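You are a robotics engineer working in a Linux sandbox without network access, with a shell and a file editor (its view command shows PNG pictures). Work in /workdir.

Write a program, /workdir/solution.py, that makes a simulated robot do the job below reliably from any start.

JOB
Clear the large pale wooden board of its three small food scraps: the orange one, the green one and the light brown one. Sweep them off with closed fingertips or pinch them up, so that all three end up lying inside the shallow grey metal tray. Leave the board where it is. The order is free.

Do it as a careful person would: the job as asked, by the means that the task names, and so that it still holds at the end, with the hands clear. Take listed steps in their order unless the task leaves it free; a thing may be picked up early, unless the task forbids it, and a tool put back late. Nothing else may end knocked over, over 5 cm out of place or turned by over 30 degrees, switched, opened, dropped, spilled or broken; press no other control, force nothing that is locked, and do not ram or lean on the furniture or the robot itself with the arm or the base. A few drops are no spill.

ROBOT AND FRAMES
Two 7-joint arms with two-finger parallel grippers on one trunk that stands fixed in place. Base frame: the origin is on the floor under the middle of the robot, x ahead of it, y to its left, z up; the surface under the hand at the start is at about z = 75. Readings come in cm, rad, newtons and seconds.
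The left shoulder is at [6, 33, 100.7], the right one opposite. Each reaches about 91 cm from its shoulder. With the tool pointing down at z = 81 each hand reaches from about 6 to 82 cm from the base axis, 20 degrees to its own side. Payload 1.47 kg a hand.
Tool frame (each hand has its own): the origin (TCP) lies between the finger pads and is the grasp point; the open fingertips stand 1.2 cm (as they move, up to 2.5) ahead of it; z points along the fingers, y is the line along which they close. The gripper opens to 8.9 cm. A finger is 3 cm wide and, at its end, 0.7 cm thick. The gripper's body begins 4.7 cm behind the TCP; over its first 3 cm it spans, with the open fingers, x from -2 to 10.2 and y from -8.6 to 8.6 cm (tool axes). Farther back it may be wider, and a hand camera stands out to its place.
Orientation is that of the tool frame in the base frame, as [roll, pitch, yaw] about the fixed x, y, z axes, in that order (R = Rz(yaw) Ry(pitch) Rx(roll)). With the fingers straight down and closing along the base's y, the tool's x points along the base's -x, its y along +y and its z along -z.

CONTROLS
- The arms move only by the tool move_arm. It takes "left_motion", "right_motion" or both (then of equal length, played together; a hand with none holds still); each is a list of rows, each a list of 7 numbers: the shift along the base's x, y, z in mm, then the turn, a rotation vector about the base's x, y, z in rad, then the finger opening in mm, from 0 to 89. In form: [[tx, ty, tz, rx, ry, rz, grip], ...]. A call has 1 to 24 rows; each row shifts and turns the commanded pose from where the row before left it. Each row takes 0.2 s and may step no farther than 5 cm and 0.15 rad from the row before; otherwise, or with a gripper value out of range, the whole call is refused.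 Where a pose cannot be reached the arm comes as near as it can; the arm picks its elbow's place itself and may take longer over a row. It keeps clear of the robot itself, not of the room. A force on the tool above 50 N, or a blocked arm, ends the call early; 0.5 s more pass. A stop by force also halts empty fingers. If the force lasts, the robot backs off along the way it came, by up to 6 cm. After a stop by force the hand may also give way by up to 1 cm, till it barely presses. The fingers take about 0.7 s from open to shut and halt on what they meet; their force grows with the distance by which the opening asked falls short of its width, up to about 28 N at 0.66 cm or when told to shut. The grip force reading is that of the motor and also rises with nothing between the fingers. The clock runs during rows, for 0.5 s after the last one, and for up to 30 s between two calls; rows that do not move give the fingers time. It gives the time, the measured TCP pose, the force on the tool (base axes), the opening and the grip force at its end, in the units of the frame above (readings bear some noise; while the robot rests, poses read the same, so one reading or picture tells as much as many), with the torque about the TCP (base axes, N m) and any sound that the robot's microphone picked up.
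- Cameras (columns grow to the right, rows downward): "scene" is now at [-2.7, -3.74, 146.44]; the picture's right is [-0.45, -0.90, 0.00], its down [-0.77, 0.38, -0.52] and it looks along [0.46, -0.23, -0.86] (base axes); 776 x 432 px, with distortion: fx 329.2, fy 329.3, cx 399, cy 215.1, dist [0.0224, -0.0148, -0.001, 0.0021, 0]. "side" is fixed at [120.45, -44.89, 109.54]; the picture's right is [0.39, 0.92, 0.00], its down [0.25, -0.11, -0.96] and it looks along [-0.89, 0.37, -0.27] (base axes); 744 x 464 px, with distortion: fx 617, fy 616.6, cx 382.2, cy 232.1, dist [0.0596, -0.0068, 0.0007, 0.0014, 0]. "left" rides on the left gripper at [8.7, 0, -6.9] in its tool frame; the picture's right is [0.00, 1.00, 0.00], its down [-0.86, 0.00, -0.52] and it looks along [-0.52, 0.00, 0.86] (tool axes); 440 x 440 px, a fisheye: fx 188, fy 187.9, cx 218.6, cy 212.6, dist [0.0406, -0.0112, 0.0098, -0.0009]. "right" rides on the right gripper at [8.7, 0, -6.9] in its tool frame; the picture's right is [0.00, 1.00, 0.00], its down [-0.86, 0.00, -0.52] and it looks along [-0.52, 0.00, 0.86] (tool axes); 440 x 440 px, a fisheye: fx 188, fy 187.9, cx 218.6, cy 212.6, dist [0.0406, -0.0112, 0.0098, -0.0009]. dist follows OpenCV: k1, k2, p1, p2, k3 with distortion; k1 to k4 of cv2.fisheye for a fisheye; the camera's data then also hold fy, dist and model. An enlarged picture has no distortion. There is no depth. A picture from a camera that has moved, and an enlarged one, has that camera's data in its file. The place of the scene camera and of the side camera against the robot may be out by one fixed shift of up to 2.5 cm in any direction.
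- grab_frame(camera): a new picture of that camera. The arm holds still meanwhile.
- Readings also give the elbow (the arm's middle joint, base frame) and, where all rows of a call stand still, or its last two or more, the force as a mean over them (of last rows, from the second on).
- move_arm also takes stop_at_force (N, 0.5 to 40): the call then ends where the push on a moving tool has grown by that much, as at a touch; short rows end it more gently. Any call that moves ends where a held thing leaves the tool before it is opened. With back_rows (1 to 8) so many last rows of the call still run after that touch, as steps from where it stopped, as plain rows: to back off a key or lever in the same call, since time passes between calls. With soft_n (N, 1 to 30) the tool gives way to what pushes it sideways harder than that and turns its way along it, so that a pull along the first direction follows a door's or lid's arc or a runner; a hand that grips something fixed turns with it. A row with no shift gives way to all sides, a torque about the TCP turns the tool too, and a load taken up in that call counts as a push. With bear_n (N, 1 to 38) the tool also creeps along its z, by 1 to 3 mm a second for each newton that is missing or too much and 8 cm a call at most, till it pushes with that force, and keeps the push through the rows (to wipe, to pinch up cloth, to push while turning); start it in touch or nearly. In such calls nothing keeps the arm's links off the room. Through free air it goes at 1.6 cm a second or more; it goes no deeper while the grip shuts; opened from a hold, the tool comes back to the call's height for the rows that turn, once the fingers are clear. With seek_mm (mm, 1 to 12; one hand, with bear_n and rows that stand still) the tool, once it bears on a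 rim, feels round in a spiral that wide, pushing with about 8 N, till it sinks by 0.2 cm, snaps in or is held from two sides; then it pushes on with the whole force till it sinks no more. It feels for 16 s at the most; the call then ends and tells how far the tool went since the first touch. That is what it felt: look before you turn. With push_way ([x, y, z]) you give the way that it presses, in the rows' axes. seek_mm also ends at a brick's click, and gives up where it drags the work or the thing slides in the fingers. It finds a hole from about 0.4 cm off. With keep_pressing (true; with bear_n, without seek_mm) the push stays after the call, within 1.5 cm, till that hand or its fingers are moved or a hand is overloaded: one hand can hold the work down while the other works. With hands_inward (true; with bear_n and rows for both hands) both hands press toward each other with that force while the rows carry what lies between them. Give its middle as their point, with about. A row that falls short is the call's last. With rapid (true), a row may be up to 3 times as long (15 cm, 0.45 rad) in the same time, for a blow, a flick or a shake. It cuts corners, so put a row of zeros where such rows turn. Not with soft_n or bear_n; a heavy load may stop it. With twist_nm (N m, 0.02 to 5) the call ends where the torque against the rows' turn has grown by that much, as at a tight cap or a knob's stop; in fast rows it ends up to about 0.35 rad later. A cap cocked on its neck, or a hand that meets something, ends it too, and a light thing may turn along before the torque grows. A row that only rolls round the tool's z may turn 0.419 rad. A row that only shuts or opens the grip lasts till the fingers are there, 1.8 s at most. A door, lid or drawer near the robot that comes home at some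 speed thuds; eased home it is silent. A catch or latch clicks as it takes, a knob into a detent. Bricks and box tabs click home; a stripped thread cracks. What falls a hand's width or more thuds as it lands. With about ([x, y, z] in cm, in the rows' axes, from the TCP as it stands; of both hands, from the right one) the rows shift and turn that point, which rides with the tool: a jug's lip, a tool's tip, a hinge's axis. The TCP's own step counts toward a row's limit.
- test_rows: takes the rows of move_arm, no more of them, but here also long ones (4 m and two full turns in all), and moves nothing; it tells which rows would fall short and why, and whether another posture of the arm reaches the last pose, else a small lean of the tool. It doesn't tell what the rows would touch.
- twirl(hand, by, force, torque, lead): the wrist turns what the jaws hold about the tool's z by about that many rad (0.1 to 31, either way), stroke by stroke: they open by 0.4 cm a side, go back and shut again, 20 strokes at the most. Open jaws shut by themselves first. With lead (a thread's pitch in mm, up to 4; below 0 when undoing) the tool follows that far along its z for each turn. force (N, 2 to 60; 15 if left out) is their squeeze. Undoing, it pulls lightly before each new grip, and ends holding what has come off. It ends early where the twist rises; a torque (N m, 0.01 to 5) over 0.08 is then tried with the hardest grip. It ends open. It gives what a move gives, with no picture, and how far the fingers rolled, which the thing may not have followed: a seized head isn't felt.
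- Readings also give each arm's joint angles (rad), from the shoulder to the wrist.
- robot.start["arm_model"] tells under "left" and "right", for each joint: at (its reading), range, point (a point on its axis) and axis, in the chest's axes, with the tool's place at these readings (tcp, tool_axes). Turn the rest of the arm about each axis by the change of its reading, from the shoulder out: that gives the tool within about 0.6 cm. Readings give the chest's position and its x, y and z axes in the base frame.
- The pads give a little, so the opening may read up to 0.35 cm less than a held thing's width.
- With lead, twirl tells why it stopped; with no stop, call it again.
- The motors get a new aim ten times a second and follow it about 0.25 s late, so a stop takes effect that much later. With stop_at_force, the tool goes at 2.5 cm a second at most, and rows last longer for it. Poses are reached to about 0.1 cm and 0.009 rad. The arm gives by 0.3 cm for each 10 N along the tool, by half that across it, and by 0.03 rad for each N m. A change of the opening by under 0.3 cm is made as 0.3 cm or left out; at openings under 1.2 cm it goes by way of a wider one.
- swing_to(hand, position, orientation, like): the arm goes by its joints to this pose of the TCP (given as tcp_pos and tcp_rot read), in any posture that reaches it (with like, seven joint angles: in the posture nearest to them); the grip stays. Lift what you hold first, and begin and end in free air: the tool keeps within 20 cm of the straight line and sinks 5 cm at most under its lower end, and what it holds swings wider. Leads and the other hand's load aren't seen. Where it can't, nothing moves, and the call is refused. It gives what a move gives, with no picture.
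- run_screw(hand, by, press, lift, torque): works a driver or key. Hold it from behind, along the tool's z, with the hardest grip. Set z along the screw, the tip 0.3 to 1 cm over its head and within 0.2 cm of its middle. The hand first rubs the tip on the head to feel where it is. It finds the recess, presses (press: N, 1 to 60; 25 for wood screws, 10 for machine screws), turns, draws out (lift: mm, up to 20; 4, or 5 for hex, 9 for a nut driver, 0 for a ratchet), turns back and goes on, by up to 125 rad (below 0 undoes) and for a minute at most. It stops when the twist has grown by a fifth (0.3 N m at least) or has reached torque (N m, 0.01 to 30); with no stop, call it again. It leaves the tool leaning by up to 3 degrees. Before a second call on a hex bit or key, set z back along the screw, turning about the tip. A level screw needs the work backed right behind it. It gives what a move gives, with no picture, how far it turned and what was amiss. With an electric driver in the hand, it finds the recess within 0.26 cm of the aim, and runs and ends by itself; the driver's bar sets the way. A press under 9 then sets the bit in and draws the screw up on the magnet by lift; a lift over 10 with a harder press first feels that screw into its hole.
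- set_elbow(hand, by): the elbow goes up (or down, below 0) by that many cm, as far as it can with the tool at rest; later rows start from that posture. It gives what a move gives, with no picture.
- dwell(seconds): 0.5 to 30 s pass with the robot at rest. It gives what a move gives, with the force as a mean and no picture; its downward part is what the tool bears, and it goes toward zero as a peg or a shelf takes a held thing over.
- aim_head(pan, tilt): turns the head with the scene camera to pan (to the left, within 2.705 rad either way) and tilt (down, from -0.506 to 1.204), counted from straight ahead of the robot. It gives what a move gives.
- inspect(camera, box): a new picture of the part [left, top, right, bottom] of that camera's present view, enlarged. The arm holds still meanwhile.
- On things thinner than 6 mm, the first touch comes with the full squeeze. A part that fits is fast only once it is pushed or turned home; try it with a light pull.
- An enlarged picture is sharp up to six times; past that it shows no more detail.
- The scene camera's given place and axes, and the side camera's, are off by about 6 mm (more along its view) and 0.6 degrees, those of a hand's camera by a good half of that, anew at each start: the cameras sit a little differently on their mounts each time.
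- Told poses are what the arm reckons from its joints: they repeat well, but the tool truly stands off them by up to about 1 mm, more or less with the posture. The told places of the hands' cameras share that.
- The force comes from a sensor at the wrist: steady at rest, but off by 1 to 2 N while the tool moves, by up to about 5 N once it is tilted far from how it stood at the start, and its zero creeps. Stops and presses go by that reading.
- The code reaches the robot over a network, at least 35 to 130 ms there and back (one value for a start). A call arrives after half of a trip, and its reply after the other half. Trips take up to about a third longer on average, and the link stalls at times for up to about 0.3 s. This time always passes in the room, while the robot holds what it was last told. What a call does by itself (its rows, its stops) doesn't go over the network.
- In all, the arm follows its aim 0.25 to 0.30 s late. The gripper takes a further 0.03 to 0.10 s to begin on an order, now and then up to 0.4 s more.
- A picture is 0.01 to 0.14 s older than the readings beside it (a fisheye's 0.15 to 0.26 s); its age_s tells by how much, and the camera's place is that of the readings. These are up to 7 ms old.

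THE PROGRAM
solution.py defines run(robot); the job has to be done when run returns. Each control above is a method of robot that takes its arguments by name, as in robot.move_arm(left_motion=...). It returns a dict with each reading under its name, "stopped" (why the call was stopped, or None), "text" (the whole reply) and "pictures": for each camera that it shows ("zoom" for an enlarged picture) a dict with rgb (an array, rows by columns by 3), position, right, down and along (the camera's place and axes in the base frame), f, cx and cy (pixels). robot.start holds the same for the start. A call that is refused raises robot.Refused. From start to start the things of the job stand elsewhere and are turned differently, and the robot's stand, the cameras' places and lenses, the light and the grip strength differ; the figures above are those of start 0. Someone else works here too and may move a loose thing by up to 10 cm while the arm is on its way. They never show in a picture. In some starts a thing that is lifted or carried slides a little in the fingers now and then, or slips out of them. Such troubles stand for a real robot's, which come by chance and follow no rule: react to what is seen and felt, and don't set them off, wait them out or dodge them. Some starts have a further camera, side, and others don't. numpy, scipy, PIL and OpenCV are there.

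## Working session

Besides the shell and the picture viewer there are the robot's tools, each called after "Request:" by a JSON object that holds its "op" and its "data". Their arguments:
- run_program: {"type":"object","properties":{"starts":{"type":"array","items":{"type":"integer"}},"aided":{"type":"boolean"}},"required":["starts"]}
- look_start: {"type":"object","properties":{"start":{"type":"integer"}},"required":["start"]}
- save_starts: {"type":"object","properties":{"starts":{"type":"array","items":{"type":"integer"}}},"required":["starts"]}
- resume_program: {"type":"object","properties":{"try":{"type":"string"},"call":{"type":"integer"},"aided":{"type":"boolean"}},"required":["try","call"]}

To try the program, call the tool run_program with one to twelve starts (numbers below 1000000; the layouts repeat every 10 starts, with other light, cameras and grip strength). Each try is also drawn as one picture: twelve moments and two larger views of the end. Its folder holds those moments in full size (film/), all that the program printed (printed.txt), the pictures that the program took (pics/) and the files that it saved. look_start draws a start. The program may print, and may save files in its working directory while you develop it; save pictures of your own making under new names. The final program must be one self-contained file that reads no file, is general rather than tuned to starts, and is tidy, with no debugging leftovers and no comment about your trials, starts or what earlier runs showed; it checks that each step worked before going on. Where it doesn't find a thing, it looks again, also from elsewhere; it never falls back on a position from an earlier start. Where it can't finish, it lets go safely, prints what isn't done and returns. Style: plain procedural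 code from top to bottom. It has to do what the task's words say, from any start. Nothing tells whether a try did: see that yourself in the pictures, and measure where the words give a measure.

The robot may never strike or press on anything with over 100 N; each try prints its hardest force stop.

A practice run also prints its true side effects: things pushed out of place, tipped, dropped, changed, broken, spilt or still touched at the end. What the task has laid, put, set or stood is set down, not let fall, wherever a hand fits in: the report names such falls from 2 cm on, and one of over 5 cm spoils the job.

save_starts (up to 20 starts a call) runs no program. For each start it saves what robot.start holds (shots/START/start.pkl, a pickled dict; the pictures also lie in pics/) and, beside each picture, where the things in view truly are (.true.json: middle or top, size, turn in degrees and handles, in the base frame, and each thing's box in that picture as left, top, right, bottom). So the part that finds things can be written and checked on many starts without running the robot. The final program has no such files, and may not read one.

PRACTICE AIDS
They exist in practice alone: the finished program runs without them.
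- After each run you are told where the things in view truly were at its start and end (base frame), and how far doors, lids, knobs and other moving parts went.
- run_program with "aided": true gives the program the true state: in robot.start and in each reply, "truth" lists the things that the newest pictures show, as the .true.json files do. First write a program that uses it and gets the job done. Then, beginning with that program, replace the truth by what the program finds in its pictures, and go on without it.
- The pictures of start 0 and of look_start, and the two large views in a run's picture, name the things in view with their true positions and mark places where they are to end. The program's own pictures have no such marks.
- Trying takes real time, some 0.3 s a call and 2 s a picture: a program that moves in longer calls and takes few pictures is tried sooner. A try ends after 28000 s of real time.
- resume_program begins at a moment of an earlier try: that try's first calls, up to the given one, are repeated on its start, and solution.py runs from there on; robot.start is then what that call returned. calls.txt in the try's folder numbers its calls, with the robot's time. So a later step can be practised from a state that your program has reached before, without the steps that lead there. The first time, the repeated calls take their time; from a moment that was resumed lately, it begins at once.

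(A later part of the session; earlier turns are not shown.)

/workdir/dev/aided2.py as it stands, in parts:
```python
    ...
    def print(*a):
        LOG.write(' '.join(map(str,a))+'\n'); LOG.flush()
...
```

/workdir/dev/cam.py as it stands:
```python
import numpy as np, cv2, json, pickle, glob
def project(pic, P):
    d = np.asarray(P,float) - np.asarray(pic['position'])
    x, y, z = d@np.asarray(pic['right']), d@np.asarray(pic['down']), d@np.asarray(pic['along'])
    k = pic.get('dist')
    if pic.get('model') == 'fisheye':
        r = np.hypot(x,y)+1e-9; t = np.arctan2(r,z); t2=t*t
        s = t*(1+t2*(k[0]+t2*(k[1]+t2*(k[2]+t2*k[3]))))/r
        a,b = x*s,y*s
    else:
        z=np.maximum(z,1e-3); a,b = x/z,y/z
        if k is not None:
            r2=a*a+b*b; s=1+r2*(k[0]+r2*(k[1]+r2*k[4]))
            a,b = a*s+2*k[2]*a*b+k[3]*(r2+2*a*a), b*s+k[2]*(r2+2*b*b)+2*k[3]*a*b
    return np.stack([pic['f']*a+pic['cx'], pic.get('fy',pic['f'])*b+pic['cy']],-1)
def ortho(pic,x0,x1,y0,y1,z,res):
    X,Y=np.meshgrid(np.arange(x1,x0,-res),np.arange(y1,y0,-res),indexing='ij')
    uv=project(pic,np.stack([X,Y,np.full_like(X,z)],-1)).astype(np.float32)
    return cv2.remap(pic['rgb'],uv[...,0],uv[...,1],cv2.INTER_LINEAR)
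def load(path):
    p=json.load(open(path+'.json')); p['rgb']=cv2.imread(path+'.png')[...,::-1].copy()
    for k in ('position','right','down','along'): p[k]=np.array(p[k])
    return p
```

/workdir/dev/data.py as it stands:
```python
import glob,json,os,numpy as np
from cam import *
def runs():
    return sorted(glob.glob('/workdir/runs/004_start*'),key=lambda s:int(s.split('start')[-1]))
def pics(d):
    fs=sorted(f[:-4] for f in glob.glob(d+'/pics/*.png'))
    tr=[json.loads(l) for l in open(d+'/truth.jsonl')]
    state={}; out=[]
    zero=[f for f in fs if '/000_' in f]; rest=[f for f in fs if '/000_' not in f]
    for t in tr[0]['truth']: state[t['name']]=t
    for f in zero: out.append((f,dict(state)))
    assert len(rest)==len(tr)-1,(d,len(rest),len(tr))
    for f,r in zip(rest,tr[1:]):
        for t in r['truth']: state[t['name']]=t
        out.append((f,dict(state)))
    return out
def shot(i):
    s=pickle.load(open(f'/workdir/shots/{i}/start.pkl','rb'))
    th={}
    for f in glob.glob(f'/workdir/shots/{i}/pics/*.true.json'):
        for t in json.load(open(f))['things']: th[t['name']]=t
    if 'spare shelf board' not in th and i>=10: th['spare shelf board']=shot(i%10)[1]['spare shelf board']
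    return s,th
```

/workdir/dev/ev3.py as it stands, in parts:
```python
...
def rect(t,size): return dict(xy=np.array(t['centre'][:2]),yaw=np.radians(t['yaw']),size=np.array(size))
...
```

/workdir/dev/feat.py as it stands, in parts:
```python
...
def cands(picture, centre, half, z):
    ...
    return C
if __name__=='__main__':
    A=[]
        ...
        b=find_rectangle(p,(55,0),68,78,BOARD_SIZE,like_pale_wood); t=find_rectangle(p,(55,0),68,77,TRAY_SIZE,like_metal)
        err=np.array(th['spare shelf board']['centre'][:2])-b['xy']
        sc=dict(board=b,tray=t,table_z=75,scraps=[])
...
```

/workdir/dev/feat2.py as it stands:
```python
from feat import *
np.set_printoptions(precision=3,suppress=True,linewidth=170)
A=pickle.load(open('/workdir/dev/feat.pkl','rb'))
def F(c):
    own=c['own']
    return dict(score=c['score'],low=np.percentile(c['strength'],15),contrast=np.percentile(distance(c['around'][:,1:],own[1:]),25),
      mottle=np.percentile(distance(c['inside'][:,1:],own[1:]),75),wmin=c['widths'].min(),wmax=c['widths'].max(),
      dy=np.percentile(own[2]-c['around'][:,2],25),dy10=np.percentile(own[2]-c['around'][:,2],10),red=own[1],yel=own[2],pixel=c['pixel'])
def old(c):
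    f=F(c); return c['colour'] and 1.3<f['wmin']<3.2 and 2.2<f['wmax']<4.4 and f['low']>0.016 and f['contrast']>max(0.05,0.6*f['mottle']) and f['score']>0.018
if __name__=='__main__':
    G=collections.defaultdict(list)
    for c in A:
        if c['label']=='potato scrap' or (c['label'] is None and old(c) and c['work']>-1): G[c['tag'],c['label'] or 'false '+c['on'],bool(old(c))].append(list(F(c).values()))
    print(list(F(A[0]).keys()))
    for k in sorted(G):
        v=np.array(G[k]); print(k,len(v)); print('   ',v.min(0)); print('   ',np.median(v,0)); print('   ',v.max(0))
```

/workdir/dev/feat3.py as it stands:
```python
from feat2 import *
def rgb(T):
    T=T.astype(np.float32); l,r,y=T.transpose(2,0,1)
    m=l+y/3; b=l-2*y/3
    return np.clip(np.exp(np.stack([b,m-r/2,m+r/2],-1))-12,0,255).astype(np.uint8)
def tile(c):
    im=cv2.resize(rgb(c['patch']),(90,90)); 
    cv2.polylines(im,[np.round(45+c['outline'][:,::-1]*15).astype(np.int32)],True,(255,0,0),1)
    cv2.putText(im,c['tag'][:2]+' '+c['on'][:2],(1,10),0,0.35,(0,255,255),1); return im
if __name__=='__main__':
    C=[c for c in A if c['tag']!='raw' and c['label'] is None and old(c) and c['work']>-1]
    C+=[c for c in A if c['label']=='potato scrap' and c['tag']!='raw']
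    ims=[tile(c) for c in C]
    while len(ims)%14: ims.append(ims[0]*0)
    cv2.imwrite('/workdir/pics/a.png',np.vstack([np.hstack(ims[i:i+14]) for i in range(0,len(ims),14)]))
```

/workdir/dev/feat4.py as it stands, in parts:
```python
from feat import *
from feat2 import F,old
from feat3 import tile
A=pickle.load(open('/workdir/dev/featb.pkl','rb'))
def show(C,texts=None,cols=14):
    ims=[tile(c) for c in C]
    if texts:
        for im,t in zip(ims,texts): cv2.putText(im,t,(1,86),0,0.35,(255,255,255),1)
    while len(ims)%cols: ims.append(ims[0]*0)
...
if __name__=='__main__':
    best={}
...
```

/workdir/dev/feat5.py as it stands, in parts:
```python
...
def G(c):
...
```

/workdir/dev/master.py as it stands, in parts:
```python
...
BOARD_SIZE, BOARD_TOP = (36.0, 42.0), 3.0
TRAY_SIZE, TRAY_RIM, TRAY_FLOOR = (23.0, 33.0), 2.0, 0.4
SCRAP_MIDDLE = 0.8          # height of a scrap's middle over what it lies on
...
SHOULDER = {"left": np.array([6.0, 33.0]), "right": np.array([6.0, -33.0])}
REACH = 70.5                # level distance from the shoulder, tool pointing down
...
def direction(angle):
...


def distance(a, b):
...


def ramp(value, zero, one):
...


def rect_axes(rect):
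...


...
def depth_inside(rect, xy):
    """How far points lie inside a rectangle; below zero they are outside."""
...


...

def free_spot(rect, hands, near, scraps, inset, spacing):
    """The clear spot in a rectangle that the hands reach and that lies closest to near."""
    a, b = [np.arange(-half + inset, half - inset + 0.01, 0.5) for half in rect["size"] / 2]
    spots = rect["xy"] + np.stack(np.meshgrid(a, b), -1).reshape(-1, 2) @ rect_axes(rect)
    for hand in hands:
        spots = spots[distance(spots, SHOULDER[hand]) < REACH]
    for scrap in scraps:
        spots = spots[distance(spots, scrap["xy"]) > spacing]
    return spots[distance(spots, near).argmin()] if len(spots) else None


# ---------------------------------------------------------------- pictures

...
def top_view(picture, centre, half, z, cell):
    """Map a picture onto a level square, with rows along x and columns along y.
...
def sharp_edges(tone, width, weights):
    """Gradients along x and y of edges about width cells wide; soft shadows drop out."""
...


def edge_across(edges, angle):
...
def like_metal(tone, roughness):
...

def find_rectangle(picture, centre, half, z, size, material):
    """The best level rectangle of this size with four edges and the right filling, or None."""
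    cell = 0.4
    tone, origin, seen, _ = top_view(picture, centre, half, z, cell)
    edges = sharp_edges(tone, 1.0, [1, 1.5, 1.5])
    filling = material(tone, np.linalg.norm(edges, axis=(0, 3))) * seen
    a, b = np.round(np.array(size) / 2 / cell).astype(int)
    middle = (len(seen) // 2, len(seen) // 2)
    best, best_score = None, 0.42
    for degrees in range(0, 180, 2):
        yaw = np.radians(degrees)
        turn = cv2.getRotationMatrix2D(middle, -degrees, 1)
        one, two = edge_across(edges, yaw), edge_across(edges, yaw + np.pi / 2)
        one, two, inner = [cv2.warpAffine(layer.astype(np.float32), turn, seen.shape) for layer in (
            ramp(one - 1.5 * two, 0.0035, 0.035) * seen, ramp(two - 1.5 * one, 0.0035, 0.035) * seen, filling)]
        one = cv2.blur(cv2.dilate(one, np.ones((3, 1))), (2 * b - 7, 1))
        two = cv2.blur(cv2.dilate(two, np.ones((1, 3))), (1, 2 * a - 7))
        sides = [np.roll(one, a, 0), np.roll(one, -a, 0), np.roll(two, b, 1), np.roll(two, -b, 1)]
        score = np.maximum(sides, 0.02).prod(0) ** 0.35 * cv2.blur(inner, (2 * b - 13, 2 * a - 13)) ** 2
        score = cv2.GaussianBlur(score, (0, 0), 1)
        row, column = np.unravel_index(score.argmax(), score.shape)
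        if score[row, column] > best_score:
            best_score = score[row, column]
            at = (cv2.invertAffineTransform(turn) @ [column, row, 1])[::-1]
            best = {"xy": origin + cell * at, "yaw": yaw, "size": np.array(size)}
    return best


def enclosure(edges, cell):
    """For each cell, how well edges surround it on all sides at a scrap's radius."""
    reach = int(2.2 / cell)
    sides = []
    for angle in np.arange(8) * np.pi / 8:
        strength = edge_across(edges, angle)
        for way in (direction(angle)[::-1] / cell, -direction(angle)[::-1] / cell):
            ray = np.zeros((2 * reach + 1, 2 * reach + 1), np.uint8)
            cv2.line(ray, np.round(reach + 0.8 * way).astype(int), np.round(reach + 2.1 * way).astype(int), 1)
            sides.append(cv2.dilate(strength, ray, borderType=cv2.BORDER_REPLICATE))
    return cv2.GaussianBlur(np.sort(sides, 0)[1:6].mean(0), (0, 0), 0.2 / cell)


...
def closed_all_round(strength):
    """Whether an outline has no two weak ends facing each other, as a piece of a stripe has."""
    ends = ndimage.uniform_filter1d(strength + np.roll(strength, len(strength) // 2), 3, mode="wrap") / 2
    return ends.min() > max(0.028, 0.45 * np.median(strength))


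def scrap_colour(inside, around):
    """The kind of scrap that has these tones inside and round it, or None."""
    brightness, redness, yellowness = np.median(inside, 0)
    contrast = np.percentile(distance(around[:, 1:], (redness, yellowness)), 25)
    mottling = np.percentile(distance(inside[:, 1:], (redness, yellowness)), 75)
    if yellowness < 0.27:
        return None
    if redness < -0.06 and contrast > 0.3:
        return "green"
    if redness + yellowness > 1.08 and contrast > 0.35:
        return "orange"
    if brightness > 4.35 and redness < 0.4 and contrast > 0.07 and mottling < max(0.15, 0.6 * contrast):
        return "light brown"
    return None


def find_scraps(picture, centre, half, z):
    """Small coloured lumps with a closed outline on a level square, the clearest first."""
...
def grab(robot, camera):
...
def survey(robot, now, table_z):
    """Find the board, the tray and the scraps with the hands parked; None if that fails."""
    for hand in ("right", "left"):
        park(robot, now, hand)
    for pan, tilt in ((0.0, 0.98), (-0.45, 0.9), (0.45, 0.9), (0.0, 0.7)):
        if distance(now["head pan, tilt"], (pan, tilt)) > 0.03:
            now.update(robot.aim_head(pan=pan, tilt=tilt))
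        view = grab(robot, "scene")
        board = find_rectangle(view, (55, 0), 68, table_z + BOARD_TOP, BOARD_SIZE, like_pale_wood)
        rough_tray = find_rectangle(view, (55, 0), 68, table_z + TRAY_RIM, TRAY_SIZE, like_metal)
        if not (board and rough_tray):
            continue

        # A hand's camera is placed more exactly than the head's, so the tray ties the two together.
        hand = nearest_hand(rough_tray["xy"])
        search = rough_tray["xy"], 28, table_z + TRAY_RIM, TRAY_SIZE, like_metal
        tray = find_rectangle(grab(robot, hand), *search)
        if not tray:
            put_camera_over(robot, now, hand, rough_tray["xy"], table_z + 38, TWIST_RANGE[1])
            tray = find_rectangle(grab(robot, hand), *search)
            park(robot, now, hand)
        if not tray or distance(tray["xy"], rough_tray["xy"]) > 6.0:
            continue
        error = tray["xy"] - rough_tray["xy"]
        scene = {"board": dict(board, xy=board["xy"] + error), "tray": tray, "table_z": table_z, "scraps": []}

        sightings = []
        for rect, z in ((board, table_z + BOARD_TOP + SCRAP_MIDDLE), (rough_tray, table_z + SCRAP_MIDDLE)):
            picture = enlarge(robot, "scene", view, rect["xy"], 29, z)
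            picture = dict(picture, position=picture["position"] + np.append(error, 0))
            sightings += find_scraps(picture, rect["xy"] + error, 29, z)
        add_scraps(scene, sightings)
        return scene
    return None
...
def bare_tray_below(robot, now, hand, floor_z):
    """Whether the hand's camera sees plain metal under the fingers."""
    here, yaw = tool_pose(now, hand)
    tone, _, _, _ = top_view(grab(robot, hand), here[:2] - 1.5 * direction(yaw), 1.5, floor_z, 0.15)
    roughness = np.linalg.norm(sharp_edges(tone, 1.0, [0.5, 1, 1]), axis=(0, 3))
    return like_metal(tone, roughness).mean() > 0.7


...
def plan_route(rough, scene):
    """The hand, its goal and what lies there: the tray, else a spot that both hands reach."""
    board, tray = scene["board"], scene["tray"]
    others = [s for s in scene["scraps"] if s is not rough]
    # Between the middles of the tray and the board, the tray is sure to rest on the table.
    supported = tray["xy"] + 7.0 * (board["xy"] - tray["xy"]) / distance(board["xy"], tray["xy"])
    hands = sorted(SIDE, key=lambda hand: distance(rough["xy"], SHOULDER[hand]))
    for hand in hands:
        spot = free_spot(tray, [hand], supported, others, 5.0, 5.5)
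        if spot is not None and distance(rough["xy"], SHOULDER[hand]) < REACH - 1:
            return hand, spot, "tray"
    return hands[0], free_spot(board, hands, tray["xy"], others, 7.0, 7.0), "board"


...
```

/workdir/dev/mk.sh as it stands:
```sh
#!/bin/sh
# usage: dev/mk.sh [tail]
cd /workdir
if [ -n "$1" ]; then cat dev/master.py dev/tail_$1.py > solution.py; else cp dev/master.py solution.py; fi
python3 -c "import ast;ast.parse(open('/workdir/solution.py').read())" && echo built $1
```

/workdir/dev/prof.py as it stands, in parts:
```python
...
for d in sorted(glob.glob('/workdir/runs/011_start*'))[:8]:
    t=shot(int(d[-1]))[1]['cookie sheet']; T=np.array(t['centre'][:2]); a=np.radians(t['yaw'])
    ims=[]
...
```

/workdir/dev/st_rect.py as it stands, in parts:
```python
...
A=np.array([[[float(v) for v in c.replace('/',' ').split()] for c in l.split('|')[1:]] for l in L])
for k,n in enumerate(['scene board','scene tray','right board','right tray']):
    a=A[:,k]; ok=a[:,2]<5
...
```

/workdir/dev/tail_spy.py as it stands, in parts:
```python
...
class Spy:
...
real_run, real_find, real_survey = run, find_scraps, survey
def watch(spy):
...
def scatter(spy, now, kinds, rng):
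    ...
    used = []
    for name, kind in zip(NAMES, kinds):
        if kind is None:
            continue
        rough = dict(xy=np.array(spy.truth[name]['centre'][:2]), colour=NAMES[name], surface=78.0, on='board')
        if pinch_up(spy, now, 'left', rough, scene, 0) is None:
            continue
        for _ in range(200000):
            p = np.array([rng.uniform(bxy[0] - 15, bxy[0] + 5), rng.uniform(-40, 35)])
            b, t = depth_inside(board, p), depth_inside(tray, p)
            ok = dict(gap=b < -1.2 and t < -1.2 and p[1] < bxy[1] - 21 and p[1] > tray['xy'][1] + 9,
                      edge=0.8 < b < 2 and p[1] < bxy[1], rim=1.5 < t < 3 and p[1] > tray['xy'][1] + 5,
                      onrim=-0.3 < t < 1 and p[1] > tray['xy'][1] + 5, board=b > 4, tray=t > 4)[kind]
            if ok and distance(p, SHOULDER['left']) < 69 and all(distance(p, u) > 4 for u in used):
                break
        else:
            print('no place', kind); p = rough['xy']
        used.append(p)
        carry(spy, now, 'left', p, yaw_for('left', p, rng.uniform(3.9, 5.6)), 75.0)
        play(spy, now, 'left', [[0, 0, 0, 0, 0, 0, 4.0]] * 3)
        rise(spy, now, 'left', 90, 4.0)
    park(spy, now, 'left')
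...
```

View /workdir/pics/a.png

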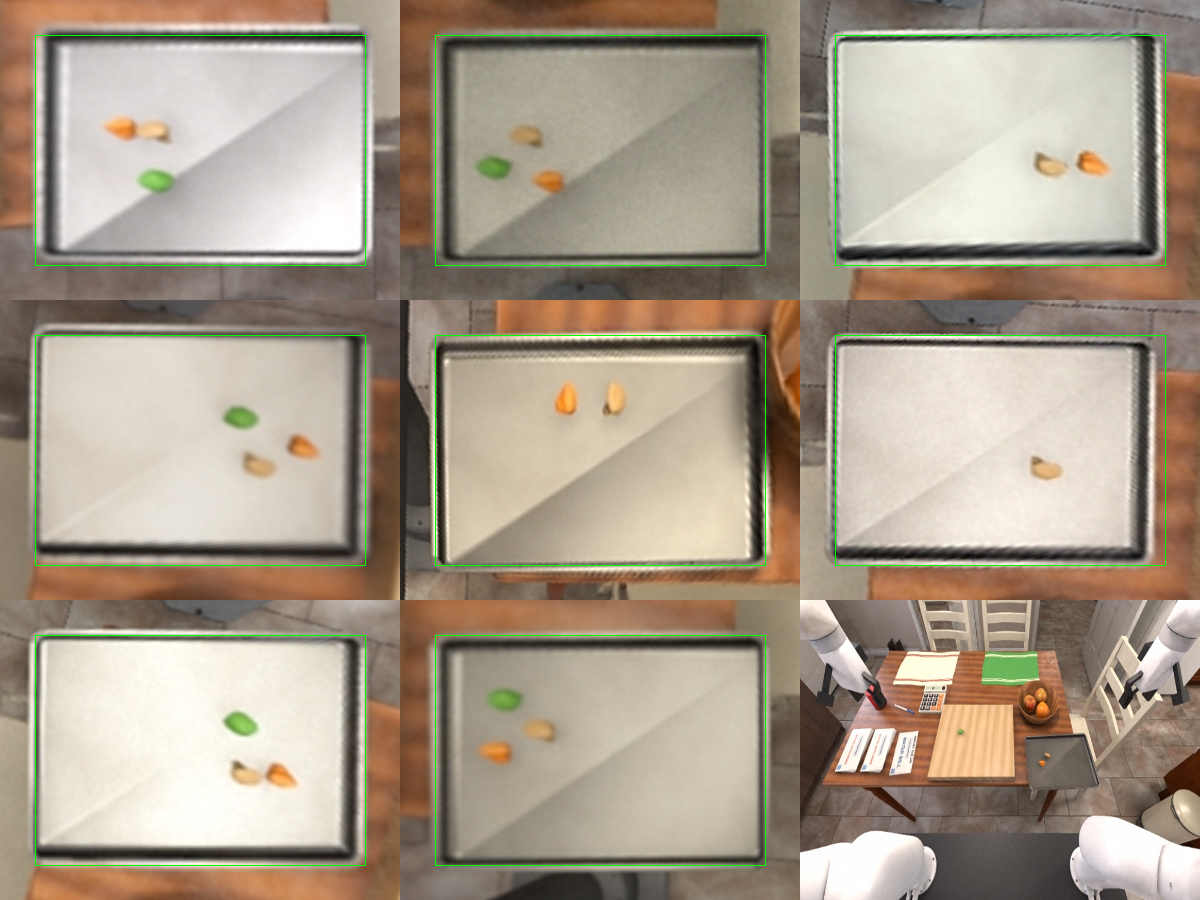

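```bash
cd /workdir; python3 - <<'E'
s=open('dev/master.py').read()
a=s.index('def find_rectangle('); b=s.index('def enclosure(')
s=s[:a]+'''def find_rectangle(picture, centre, half, z, size, material):
    """The best level rectangle in reach with this size, four edges and the right filling, or None."""
    cell = 0.4
    tone, origin, seen, _ = top_view(picture, centre, half, z, cell)
    edges = sharp_edges(tone, 1.0, [1, 1.5, 1.5])
    filling = material(tone, np.linalg.norm(edges, axis=(0, 3))) * seen
    places = origin + cell * np.indices(seen.shape).transpose(1, 2, 0)
    in_reach = np.minimum(*[distance(places, shoulder) for shoulder in SHOULDER.values()]) < REACH + 5
    a, b = np.round(np.array(size) / 2 / cell).astype(int)
    middle = (len(seen) // 2, len(seen) // 2)
    best, best_score = None, 0.5
    for degrees in range(0, 180, 2):
        yaw = np.radians(degrees)
        turn = cv2.getRotationMatrix2D(middle, -degrees, 1)
        one, two = edge_across(edges, yaw), edge_across(edges, yaw + np.pi / 2)
        one, two = ramp(one - 1.5 * two, 0.0035, 0.035) * seen, ramp(two - 1.5 * one, 0.0035, 0.035) * seen
        one, two, inner, allowed = [cv2.warpAffine(layer.astype(np.float32), turn, seen.shape)
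                                    for layer in (one, two, filling, in_reach)]
        one = cv2.blur(cv2.dilate(one, np.ones((3, 1))), (2 * b - 7, 1))
        two = cv2.blur(cv2.dilate(two, np.ones((1, 3))), (1, 2 * a - 7))
        sides = [np.roll(one, a, 0), np.roll(one, -a, 0), np.roll(two, b, 1), np.roll(two, -b, 1)]
        filled = ramp(cv2.blur(inner, (2 * b - 13, 2 * a - 13)), 0.3, 0.75)
        score = cv2.GaussianBlur(np.maximum(sides, 0.02).prod(0) ** 0.35 * filled * allowed, (0, 0), 1)
        row, column = np.unravel_index(score.argmax(), score.shape)
        if score[row, column] > best_score:
            best_score = score[row, column]
            at = (cv2.invertAffineTransform(turn) @ [column, row, 1])[::-1]
            best = {"xy": origin + cell * at, "yaw": yaw, "size": np.array(size)}
    return best


'''+s[b:]
s=s.replace('TRAY_SIZE, TRAY_RIM, TRAY_FLOOR = (23.0, 33.0), 2.0, 0.4','TRAY_SIZE, TRAY_RIM, TRAY_FLOOR = (23.5, 33.6), 2.0, 0.4')
open('dev/master.py','w').write(s)
E
cat > dev/ev5.py <<'E'
from feat import *
from cam import load
import inspect
from multiprocessing import Pool
cv2.setNumThreads(1)
src=inspect.getsource(S.find_rectangle).replace('None, 0.5','None, 0.0').replace('"size": np.array(size)}','"size": np.array(size),"score":best_score}').replace('material):','material, avoid=None):').replace('    a, b = np.round','    if avoid is not None: in_reach &= distance(places, avoid) > 7\n    a, b = np.round')
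g=dict(vars(S)); exec(src,g); fr=g['find_rectangle']
def job(a):
    f,lay=a; th=shot(lay)[1]; T=np.array(th['cookie sheet']['centre'][:2]); B=np.array(th['spare shelf board']['centre'][:2]); p=load(f[:-4]); out=[]
    if 'right' in f: L=[('right tray',T,28,77,TRAY_SIZE,like_metal,T)]
    else: L=[('scene tray',(55,0),68,77,TRAY_SIZE,like_metal,T),('scene board',(55,0),68,78,BOARD_SIZE,like_pale_wood,B)]
    for tag,*args,t in L:
        r=fr(p,*args); r2=fr(p,*args,avoid=r['xy'])
        out.append((tag,f[14:],r['score'],*(r['xy']-t),r2['score'] if r2 else 0,*(r2['xy'] if r2 else (0,0))))
    return out
if __name__=='__main__':
    J=[]
    for d in sorted(glob.glob('/workdir/runs/0*_start*')):
        if int(d.split('/')[-1][:3])<7: continue
        for c in ('scene','right'):
            fs=sorted(glob.glob(d+'/pics/*%s.png'%c))[1:]
            if c=='right' and d.split('/')[-1][:3] in('008','009'): fs=fs[:1]
            if fs: J.append((fs[-1],int(d[-1])))
    R=sum(Pool(2).map(job,J),[])
    for tag in ('right tray','scene tray','scene board'):
        r=[x for x in R if x[0]==tag]; v=np.array([x[2:] for x in r])
        print(tag,len(r),'score',np.percentile(v[:,0],[0,10,50]).round(2),'err mean',v[:,1:3].mean(0).round(2),'max',abs(v[:,1:3]).max(0).round(1),'second',np.percentile(v[:,3],[50,90,100]).round(2),v[v[:,3].argmax(),4:].round())
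E
time python3 dev/ev5.py
```

```text
right tray 29 score [0.82 0.87 0.92] err mean [ 0.11 -0.14] max [0.9 0.8] second [0.38 0.47 0.58] [ 53. -56.]
scene tray 29 score [0.73 0.79 0.83] err mean [-0.63  0.63] max [3.1 2.5] second [0.33 0.41 0.43] [ 2. 44.]
scene board 29 score [0.89 0.95 0.98] err mean [-0.79 -0.09] max [3.5 2.1] second [0.56 0.63 0.63] [47.  6.]
real	0m56.330s
user	1m37.500s
sys	0m0.964s
```

```bash
cd /workdir; ls runs/011_start101/pics | grep png | head -16 | tr '\n' ' '; echo; sed -n 30,50p runs/011_start110/calls.txt | tr '\n' ';'; ls runs/011_start110; cat > dev/dbg2.py <<'E'
from feat import *
from feat5 import G
from cam import load
for d in sorted(glob.glob('/workdir/runs/011_start*')):
    fs=sorted(glob.glob(d+'/pics/*zoom.png')); t=np.array(shot(int(d[-1]))[1]['potato scrap']['centre'])
    p=load(fs[3][:-4]); C=cands(p,t[:2],4.5,78.8); c=min(C,key=lambda c:distance(c['xy'],t)); f=G(c)
    q=load(fs[2][:-4]); top=find_scraps(q,t[:2],6.5,78.8)[0]
    print(d[-3:],(c['xy']-t[:2]).round(1),(top['xy']-t[:2]).round(1),len(find_scraps(p,t[:2],4.5,78.8)),{k:round(float(f[k]),3) for k in ('score','pair','ratio','contrast','mottle','lum','red','yel','wmin','wmax')})
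E
python3 dev/dbg2.py; P=runs/011_start101/pics; python3 dev/mont.py 3 400 $(ls $P/*zoom.png | sed -n '3,4p;8p')
```

```text
000_left.png 000_right.png 000_scene.png 000_side.png 006_scene.png 007_right.png 008_zoom.png 009_zoom.png 016_left.png 017_zoom.png 019_left.png 020_zoom.png 024_scene.png 025_right.png 026_zoom.png 027_zoom.png 
30 56.7 s inspect;31 60.7 s move_arm;32 60.8 s grab_frame;33 60.9 s inspect;34 62.6 s move_arm;35 62.7 s grab_frame;36 62.8 s inspect;37 66.9 s move_arm;38 68.4 s move_arm;39 69.8 s move_arm;40 73.5 s move_arm;41 75.1 s move_arm;42 79.3 s move_arm;43 79.4 s grab_frame;44 80.8 s grab_frame;45 81.0 s inspect;46 81.5 s inspect;47 85.3 s move_arm;48 85.4 s grab_frame;49 85.5 s inspect;50 87.2 s move_arm;calls.txt
film
film.png
pics
printed.txt
solution.pyTraceback (most recent call last):
  File "/workdir/dev/dbg2.py", line 6, in <module>
    p=load(fs[3][:-4]); C=cands(p,t[:2],4.5,78.8); c=min(C,key=lambda c:distance(c['xy'],t)); f=G(c)
                          ~~~~~^^^^^^^^^^^^^^^^^^
  File "/workdir/dev/feat.py", line 31, in cands
    out.append(dict(xy=origin+cell*at,z=z,eye=np.asarray(picture['position']),outline=cell*spokes,own=own,inside=inside,around=around,strength=strength,widths=widths,score=score[peak],pixel=pixel,colour=colour_name(own),patch=cv2.resize(T,(60,60),interpolation=cv2.INTER_AREA).astype(np.float16)))
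                                                                                                                                                                                                           ^^^^^^^^^^^
NameError: name 'colour_name' is not defined
```

View /workdir/pics/a.png

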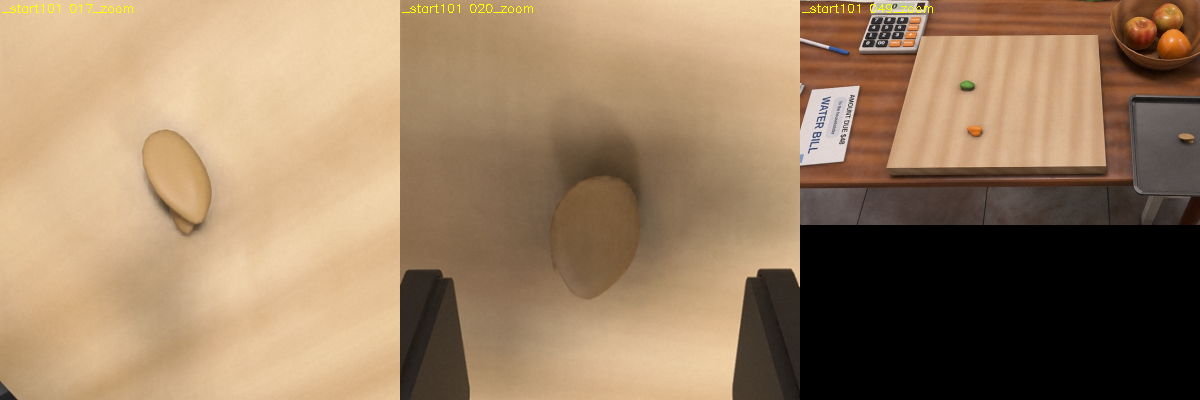

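```bash
cd /workdir; sed -i 's/colour=colour_name(own)/colour=scrap_colour(inside,around)/' dev/feat.py; python3 dev/dbg2.py
```

```text
101 [-0.1  0.4] [0.  0.7] 0 {'score': 0.061, 'pair': 0.042, 'ratio': 0.444, 'contrast': 0.128, 'mottle': 0.027, 'lum': 4.594, 'red': 0.244, 'yel': 0.485, 'wmin': 2.148, 'wmax': 3.55}
102 [ 0.2 -0.2] [ 0.1 -0.1] 1 {'score': 0.059, 'pair': 0.052, 'ratio': 0.603, 'contrast': 0.116, 'mottle': 0.019, 'lum': 4.668, 'red': 0.266, 'yel': 0.558, 'wmin': 2.095, 'wmax': 3.55}
103 [ 0.  -0.2] [-0.1 -0.1] 1 {'score': 0.057, 'pair': 0.054, 'ratio': 0.628, 'contrast': 0.115, 'mottle': 0.019, 'lum': 4.685, 'red': 0.233, 'yel': 0.506, 'wmin': 2.074, 'wmax': 3.45}
104 [ 0.1 -0.6] [-0.5 -0.5] 1 {'score': 0.076, 'pair': 0.063, 'ratio': 0.557, 'contrast': 0.133, 'mottle': 0.025, 'lum': 4.607, 'red': 0.244, 'yel': 0.499, 'wmin': 2.027, 'wmax': 3.397}
105 [-0.   0.2] [-0.   0.3] 1 {'score': 0.067, 'pair': 0.047, 'ratio': 0.484, 'contrast': 0.121, 'mottle': 0.021, 'lum': 4.629, 'red': 0.243, 'yel': 0.513, 'wmin': 2.05, 'wmax': 3.45}
106 [-0.5 -0.2] [-0.7 -0.3] 1 {'score': 0.06, 'pair': 0.052, 'ratio': 0.562, 'contrast': 0.126, 'mottle': 0.019, 'lum': 4.765, 'red': 0.235, 'yel': 0.479, 'wmin': 1.966, 'wmax': 3.3}
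107 [-0.1  0.1] [0.1 0.8] 1 {'score': 0.059, 'pair': 0.044, 'ratio': 0.473, 'contrast': 0.134, 'mottle': 0.022, 'lum': 4.618, 'red': 0.274, 'yel': 0.562, 'wmin': 2.222, 'wmax': 3.7}
108 [-0.2 -0.4] [-0.5  0.1] 1 {'score': 0.07, 'pair': 0.057, 'ratio': 0.584, 'contrast': 0.115, 'mottle': 0.024, 'lum': 4.673, 'red': 0.226, 'yel': 0.515, 'wmin': 2.077, 'wmax': 3.5}
109 [-0.3 -0.2] [-0.3  0.4] 1 {'score': 0.06, 'pair': 0.05, 'ratio': 0.577, 'contrast': 0.11, 'mottle': 0.018, 'lum': 4.587, 'red': 0.29, 'yel': 0.557, 'wmin': 2.098, 'wmax': 3.55}
110 [-0.4  0.3] [-0.3  0.5] 1 {'score': 0.057, 'pair': 0.047, 'ratio': 0.567, 'contrast': 0.127, 'mottle': 0.022, 'lum': 4.556, 'red': 0.262, 'yel': 0.579, 'wmin': 2.098, 'wmax': 3.45}
```

```bash
cd /workdir; cat > dev/feat7.py <<'E'
from feat5 import *
from feat2 import A as R
R=[c for c in R if c['tag']=='raw']
for c in A+R:
    c['col']=scrap_colour(c['inside'],c['around'])
    c['ok']=c['col'] and 1.2<c['widths'].min()<3.2 and 2.1<c['widths'].max()<4.4 and c['score']>0.025
    if c['ok']: c['g']=G(c)
for pair,ratio in ((0.028,0.45),(0.028,0.38),(0.028,0.33),(0.025,0.33),(0.028,0.25),(0.022,0.25)):
    ok=lambda c:c['ok'] and c['g']['pair']>pair and c['g']['ratio']>ratio
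    print(pair,ratio,'lost',sum(not ok(c) for c in T),'false',dict(collections.Counter(c['tag']+c['on'][:2] for c in A+R if c['label'] is None and c['work']>-1 and ok(c))))
E
python3 dev/feat7.py
```

```text
0.028 0.45 lost 1 false {'sceneta': 3, 'searchbo': 1, 'topta': 1, 'rawbo': 13, 'rawta': 1}
0.028 0.38 lost 1 false {'sceneta': 3, 'searchbo': 1, 'topta': 1, 'rawbo': 13, 'rawta': 1}
0.028 0.33 lost 1 false {'sceneta': 3, 'searchbo': 1, 'topta': 1, 'rawbo': 13, 'rawta': 1}
0.025 0.33 lost 1 false {'sceneta': 3, 'searchbo': 1, 'topta': 1, 'rawbo': 17, 'rawta': 1}
0.028 0.25 lost 1 false {'searchta': 2, 'sceneta': 3, 'searchbo': 1, 'topta': 1, 'rawbo': 13, 'rawta': 3}
0.022 0.25 lost 1 false {'searchta': 2, 'sceneta': 3, 'searchbo': 3, 'topta': 1, 'rawbo': 25, 'rawta': 3}
```

```bash
cd /workdir; ls runs/011_start104/pics | grep png | sed 's/.png//' | tr '\n' ' '; cat > dev/dbg3.py <<'E'
from feat import *
from feat5 import G
from cam import load
from feat4 import show
# final tray zooms of the finished runs
ends={'101':[(47.5,-18.8),(47.1,-22.4),(42,-22.3)],'102':[(39.8,-28),(44.4,-25.9),(41.1,-22.4)],'104':[(41.4,-15.1),(44,-19.6),(39.4,-22)],'107':[(43.2,-18.6),(44,-22.5),(39.1,-24.3)],'108':[(35.1,-21.4),(37.6,-26),(40.6,-22.2)],'109':[(45.2,-22.6),(43.8,-26.6),(39.5,-25.1)],'110':[(48.7,-16.6),(48.9,-23.2),(44.5,-25.9)]}
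out=[];txt=[]
for s,E in ends.items():
    d='/workdir/runs/011_start'+s
    k=int(sorted(glob.glob(d+'/pics/*scene.png'))[-1][-13:-10])
    p=load(d+'/pics/%03d_zoom'%(k+3)); m=np.mean(E,0)
    C=[c for c in cands(p,m,12,75.8) if c['score']>0.05 and distance(c['xy'],m)<7 and c['own'][2]>0.3]
    for c in C:
        f=G(c); out.append(c); c.update(tag=s,on='');txt.append(str(c['colour']))
        if c['colour'] in(None,'light brown'): print(s,c['colour'],{k:round(float(f[k]),2) for k in ('score','pair','ratio','contrast','mottle','lum','red','yel','wmin','wmax')})
show(out,txt,12)
E
python3 dev/dbg3.py
```

```text
000_left 000_right 000_scene 000_side 006_scene 007_right 008_zoom 009_zoom 016_left 017_zoom 019_left 020_zoom 027_left 035_scene 036_right 037_zoom 038_zoom 041_left 042_zoom 044_left 045_zoom 052_left 060_scene 061_left 063_scene 064_left 066_scene 067_right 068_zoom 069_zoom 072_left 073_zoom 075_left 076_zoom 083_left 092_scene 093_left 095_left 099_scene 100_left 102_left 106_scene 107_right 108_zoom 109_zoom 101 light brown {'score': 0.09, 'pair': 0.07, 'ratio': 0.75, 'contrast': 0.44, 'mottle': 0.07, 'lum': 4.96, 'red': 0.25, 'yel': 0.48, 'wmin': 2.42, 'wmax': 3.27}
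102 light brown {'score': 0.08, 'pair': 0.08, 'ratio': 1.0, 'contrast': 0.43, 'mottle': 0.06, 'lum': 5.09, 'red': 0.26, 'yel': 0.6, 'wmin': 2.08, 'wmax': 3.35}
104 light brown {'score': 0.09, 'pair': 0.08, 'ratio': 0.83, 'contrast': 0.45, 'mottle': 0.1, 'lum': 5.13, 'red': 0.22, 'yel': 0.54, 'wmin': 2.4, 'wmax': 3.29}
107 light brown {'score': 0.07, 'pair': 0.08, 'ratio': 0.93, 'contrast': 0.42, 'mottle': 0.05, 'lum': 5.06, 'red': 0.24, 'yel': 0.53, 'wmin': 1.96, 'wmax': 3.35}
108 light brown {'score': 0.08, 'pair': 0.09, 'ratio': 0.91, 'contrast': 0.44, 'mottle': 0.08, 'lum': 5.03, 'red': 0.23, 'yel': 0.56, 'wmin': 2.13, 'wmax': 3.25}
109 light brown {'score': 0.07, 'pair': 0.06, 'ratio': 0.79, 'contrast': 0.43, 'mottle': 0.07, 'lum': 5.11, 'red': 0.26, 'yel': 0.56, 'wmin': 2.5, 'wmax': 3.34}
110 light brown {'score': 0.08, 'pair': 0.09, 'ratio': 1.0, 'contrast': 0.43, 'mottle': 0.09, 'lum': 4.99, 'red': 0.24, 'yel': 0.57, 'wmin': 2.03, 'wmax': 3.3}
```

View /workdir/pics/a.png

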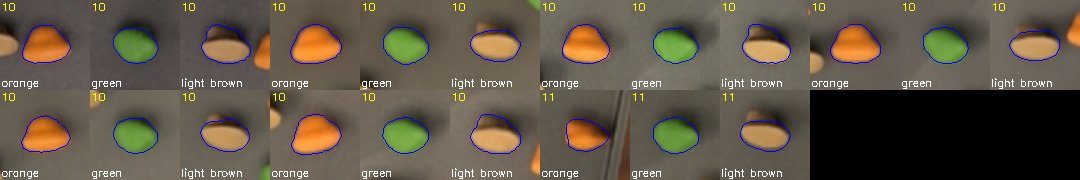

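```bash
cd /workdir; cat > dev/floor.py <<'E'
from feat import *
from cam import load
V=[];ims=[]
for d in sorted(glob.glob('/workdir/runs/011_start*')):
    t=shot(int(d[-1]))[1]['cookie sheet']; tray=dict(xy=np.array(t['centre'][:2]),yaw=np.radians(t['yaw']),size=np.array(TRAY_SIZE))
    for f in sorted(glob.glob(d+'/pics/*left.png')):
        p=load(f[:-4])
        if abs(p['position'][2]-88.8)>0.6: continue
        way=p['along'][:2]/np.linalg.norm(p['along'][:2]); tcp=p['position'][:2]+8.7*way
        def val(c,half):
            tone,_,_,_=top_view(p,c,half,75.4,0.15)
            return like_metal(tone,np.linalg.norm(sharp_edges(tone,1.0,[0.5,1,1]),axis=(0,3))).mean()
        V.append([depth_inside(tray,tcp),val(tcp-1.5*way,1.5),val(tcp-1.5*way,2.2),val(tcp-1.8*way,2.4)])
        for s in np.arange(1,12,1.0):
            for w in (way,np.array([way[1],-way[0]]),-np.array([way[1],-way[0]])):
                c=tcp-s*w-(0 if w is way else 1.5*way); ims.append([depth_inside(tray,c),val(c-1.5*way,1.5),val(c-1.5*way,2.2),val(c-1.8*way,2.4)])
V=np.array(V); print(len(V),V.min(0).round(2),np.median(V,0).round(2))
I=np.array(ims)
for lo in range(-4,6): m=(I[:,0]>=lo)&(I[:,0]<lo+1); print(lo,m.sum(),'max',I[m,1:].max(0).round(2),'med',np.median(I[m,1:],0).round(2))
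E
python3 dev/floor.py
```

```text
28 [5.61 1.   0.96 0.96] [8.32 1.   1.   1.  ]
-4 13 max [0.92 0.87 0.85] med [0.31 0.34 0.37]
-3 18 max [0.94 0.74 0.76] med [0.47 0.42 0.37]
-2 33 max [0.94 0.85 0.77] med [0.32 0.33 0.37]
-1 37 max [0.92 0.76 0.77] med [0.32 0.35 0.37]
0 57 max [0.87 0.78 0.77] med [0.57 0.49 0.48]
1 73 max [0.99 0.87 0.87] med [0.53 0.57 0.54]
2 90 max [1. 1. 1.] med [0.71 0.65 0.61]
3 101 max [1. 1. 1.] med [0.94 0.83 0.75]
4 117 max [1. 1. 1.] med [1.   0.99 0.96]
5 102 max [1. 1. 1.] med [1. 1. 1.]
```

```bash
cd /workdir; python3 - <<'E'
s=open('dev/master.py').read()
def rep(a,b):
    global s
    assert s.count(a)==1,(s.count(a),a)
    s=s.replace(a,b)
rep('max(0.028, 0.45 * np.median(strength))','max(0.027, 0.3 * np.median(strength))')
rep('brightness > 4.35','brightness > 4.25')
rep('''top_view(grab(robot, hand), here[:2] - 1.5 * direction(yaw), 1.5, floor_z, 0.15)''','''top_view(grab(robot, hand), here[:2] - 1.6 * direction(yaw), 2.3, floor_z, 0.15)''')
rep('like_metal(tone, roughness).mean() > 0.7','like_metal(tone, roughness).mean() > 0.84')
a=s.index('def free_spot('); b=s.index('# ---------------------------------------------------------------- pictures')
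s=s[:a]+'''def free_spot(rect, hands, near, scraps, inset, spacing):
    """A spot in a rectangle that the hands reach, close to near and well clear of the scraps."""
    a, b = [np.arange(-half + inset, half - inset + 0.01, 0.5) for half in rect["size"] / 2]
    spots = rect["xy"] + np.stack(np.meshgrid(a, b), -1).reshape(-1, 2) @ rect_axes(rect)
    room = np.min([np.full(len(spots), spacing + 2)] + [distance(spots, s["xy"]) for s in scraps], 0)
    usable = np.all([room > spacing] + [distance(spots, SHOULDER[hand]) < REACH for hand in hands], 0)
    return spots[usable][(distance(spots, near) - 3 * room)[usable].argmin()] if usable.any() else None


'''+s[b:]
rep('free_spot(tray, [hand], supported, others, 5.0, 5.5)','free_spot(tray, [hand], supported, others, 5.0, 4.8)')
rep('''        if not tray or distance(tray["xy"], rough_tray["xy"]) > 6.0:
            continue
''','''        if not tray or distance(tray["xy"], rough_tray["xy"]) > 6.0:
            if not last_view:
                continue
            tray = rough_tray
''')
rep('''    for pan, tilt in ((0.0, 0.98), (-0.45, 0.9), (0.45, 0.9), (0.0, 0.7)):
''','''    for pan, tilt, last_view in ((0, 0.98, False), (-0.45, 0.9, False), (0.45, 0.9, False), (-0.1, 0.85, True)):
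''')
open('dev/master.py','w').write(s)
E
cat dev/tail_spy.py > dev/tail_rec.py; cat >> dev/tail_rec.py <<'E'
def run(robot):
    spy = Spy(robot); now = dict(robot.start)
    seed = int(robot.start['pictures']['scene']['rgb'].sum()) % 100000
    rng = np.random.default_rng(seed)
    kinds = [('gap', 'gap', 'tray'), ('gap', 'tray', 'gap'), ('tray', 'gap', 'gap')][seed % 3]
    scatter(spy, now, kinds, rng)
    watch(spy)
    spy.start = now
    real_run(spy)
    pickle.dump(spy.log, open('log.pkl', 'wb'))
E
sed -i 's/rng.uniform(bxy\[0\] - 15, bxy\[0\] + 5)/rng.uniform(bxy[0] - 14, bxy[0] - 1)/; s/distance(p, u) > 4 /distance(p, u) > 7 /' dev/tail_rec.py
dev/mk.sh rec
```

```text
built rec
```

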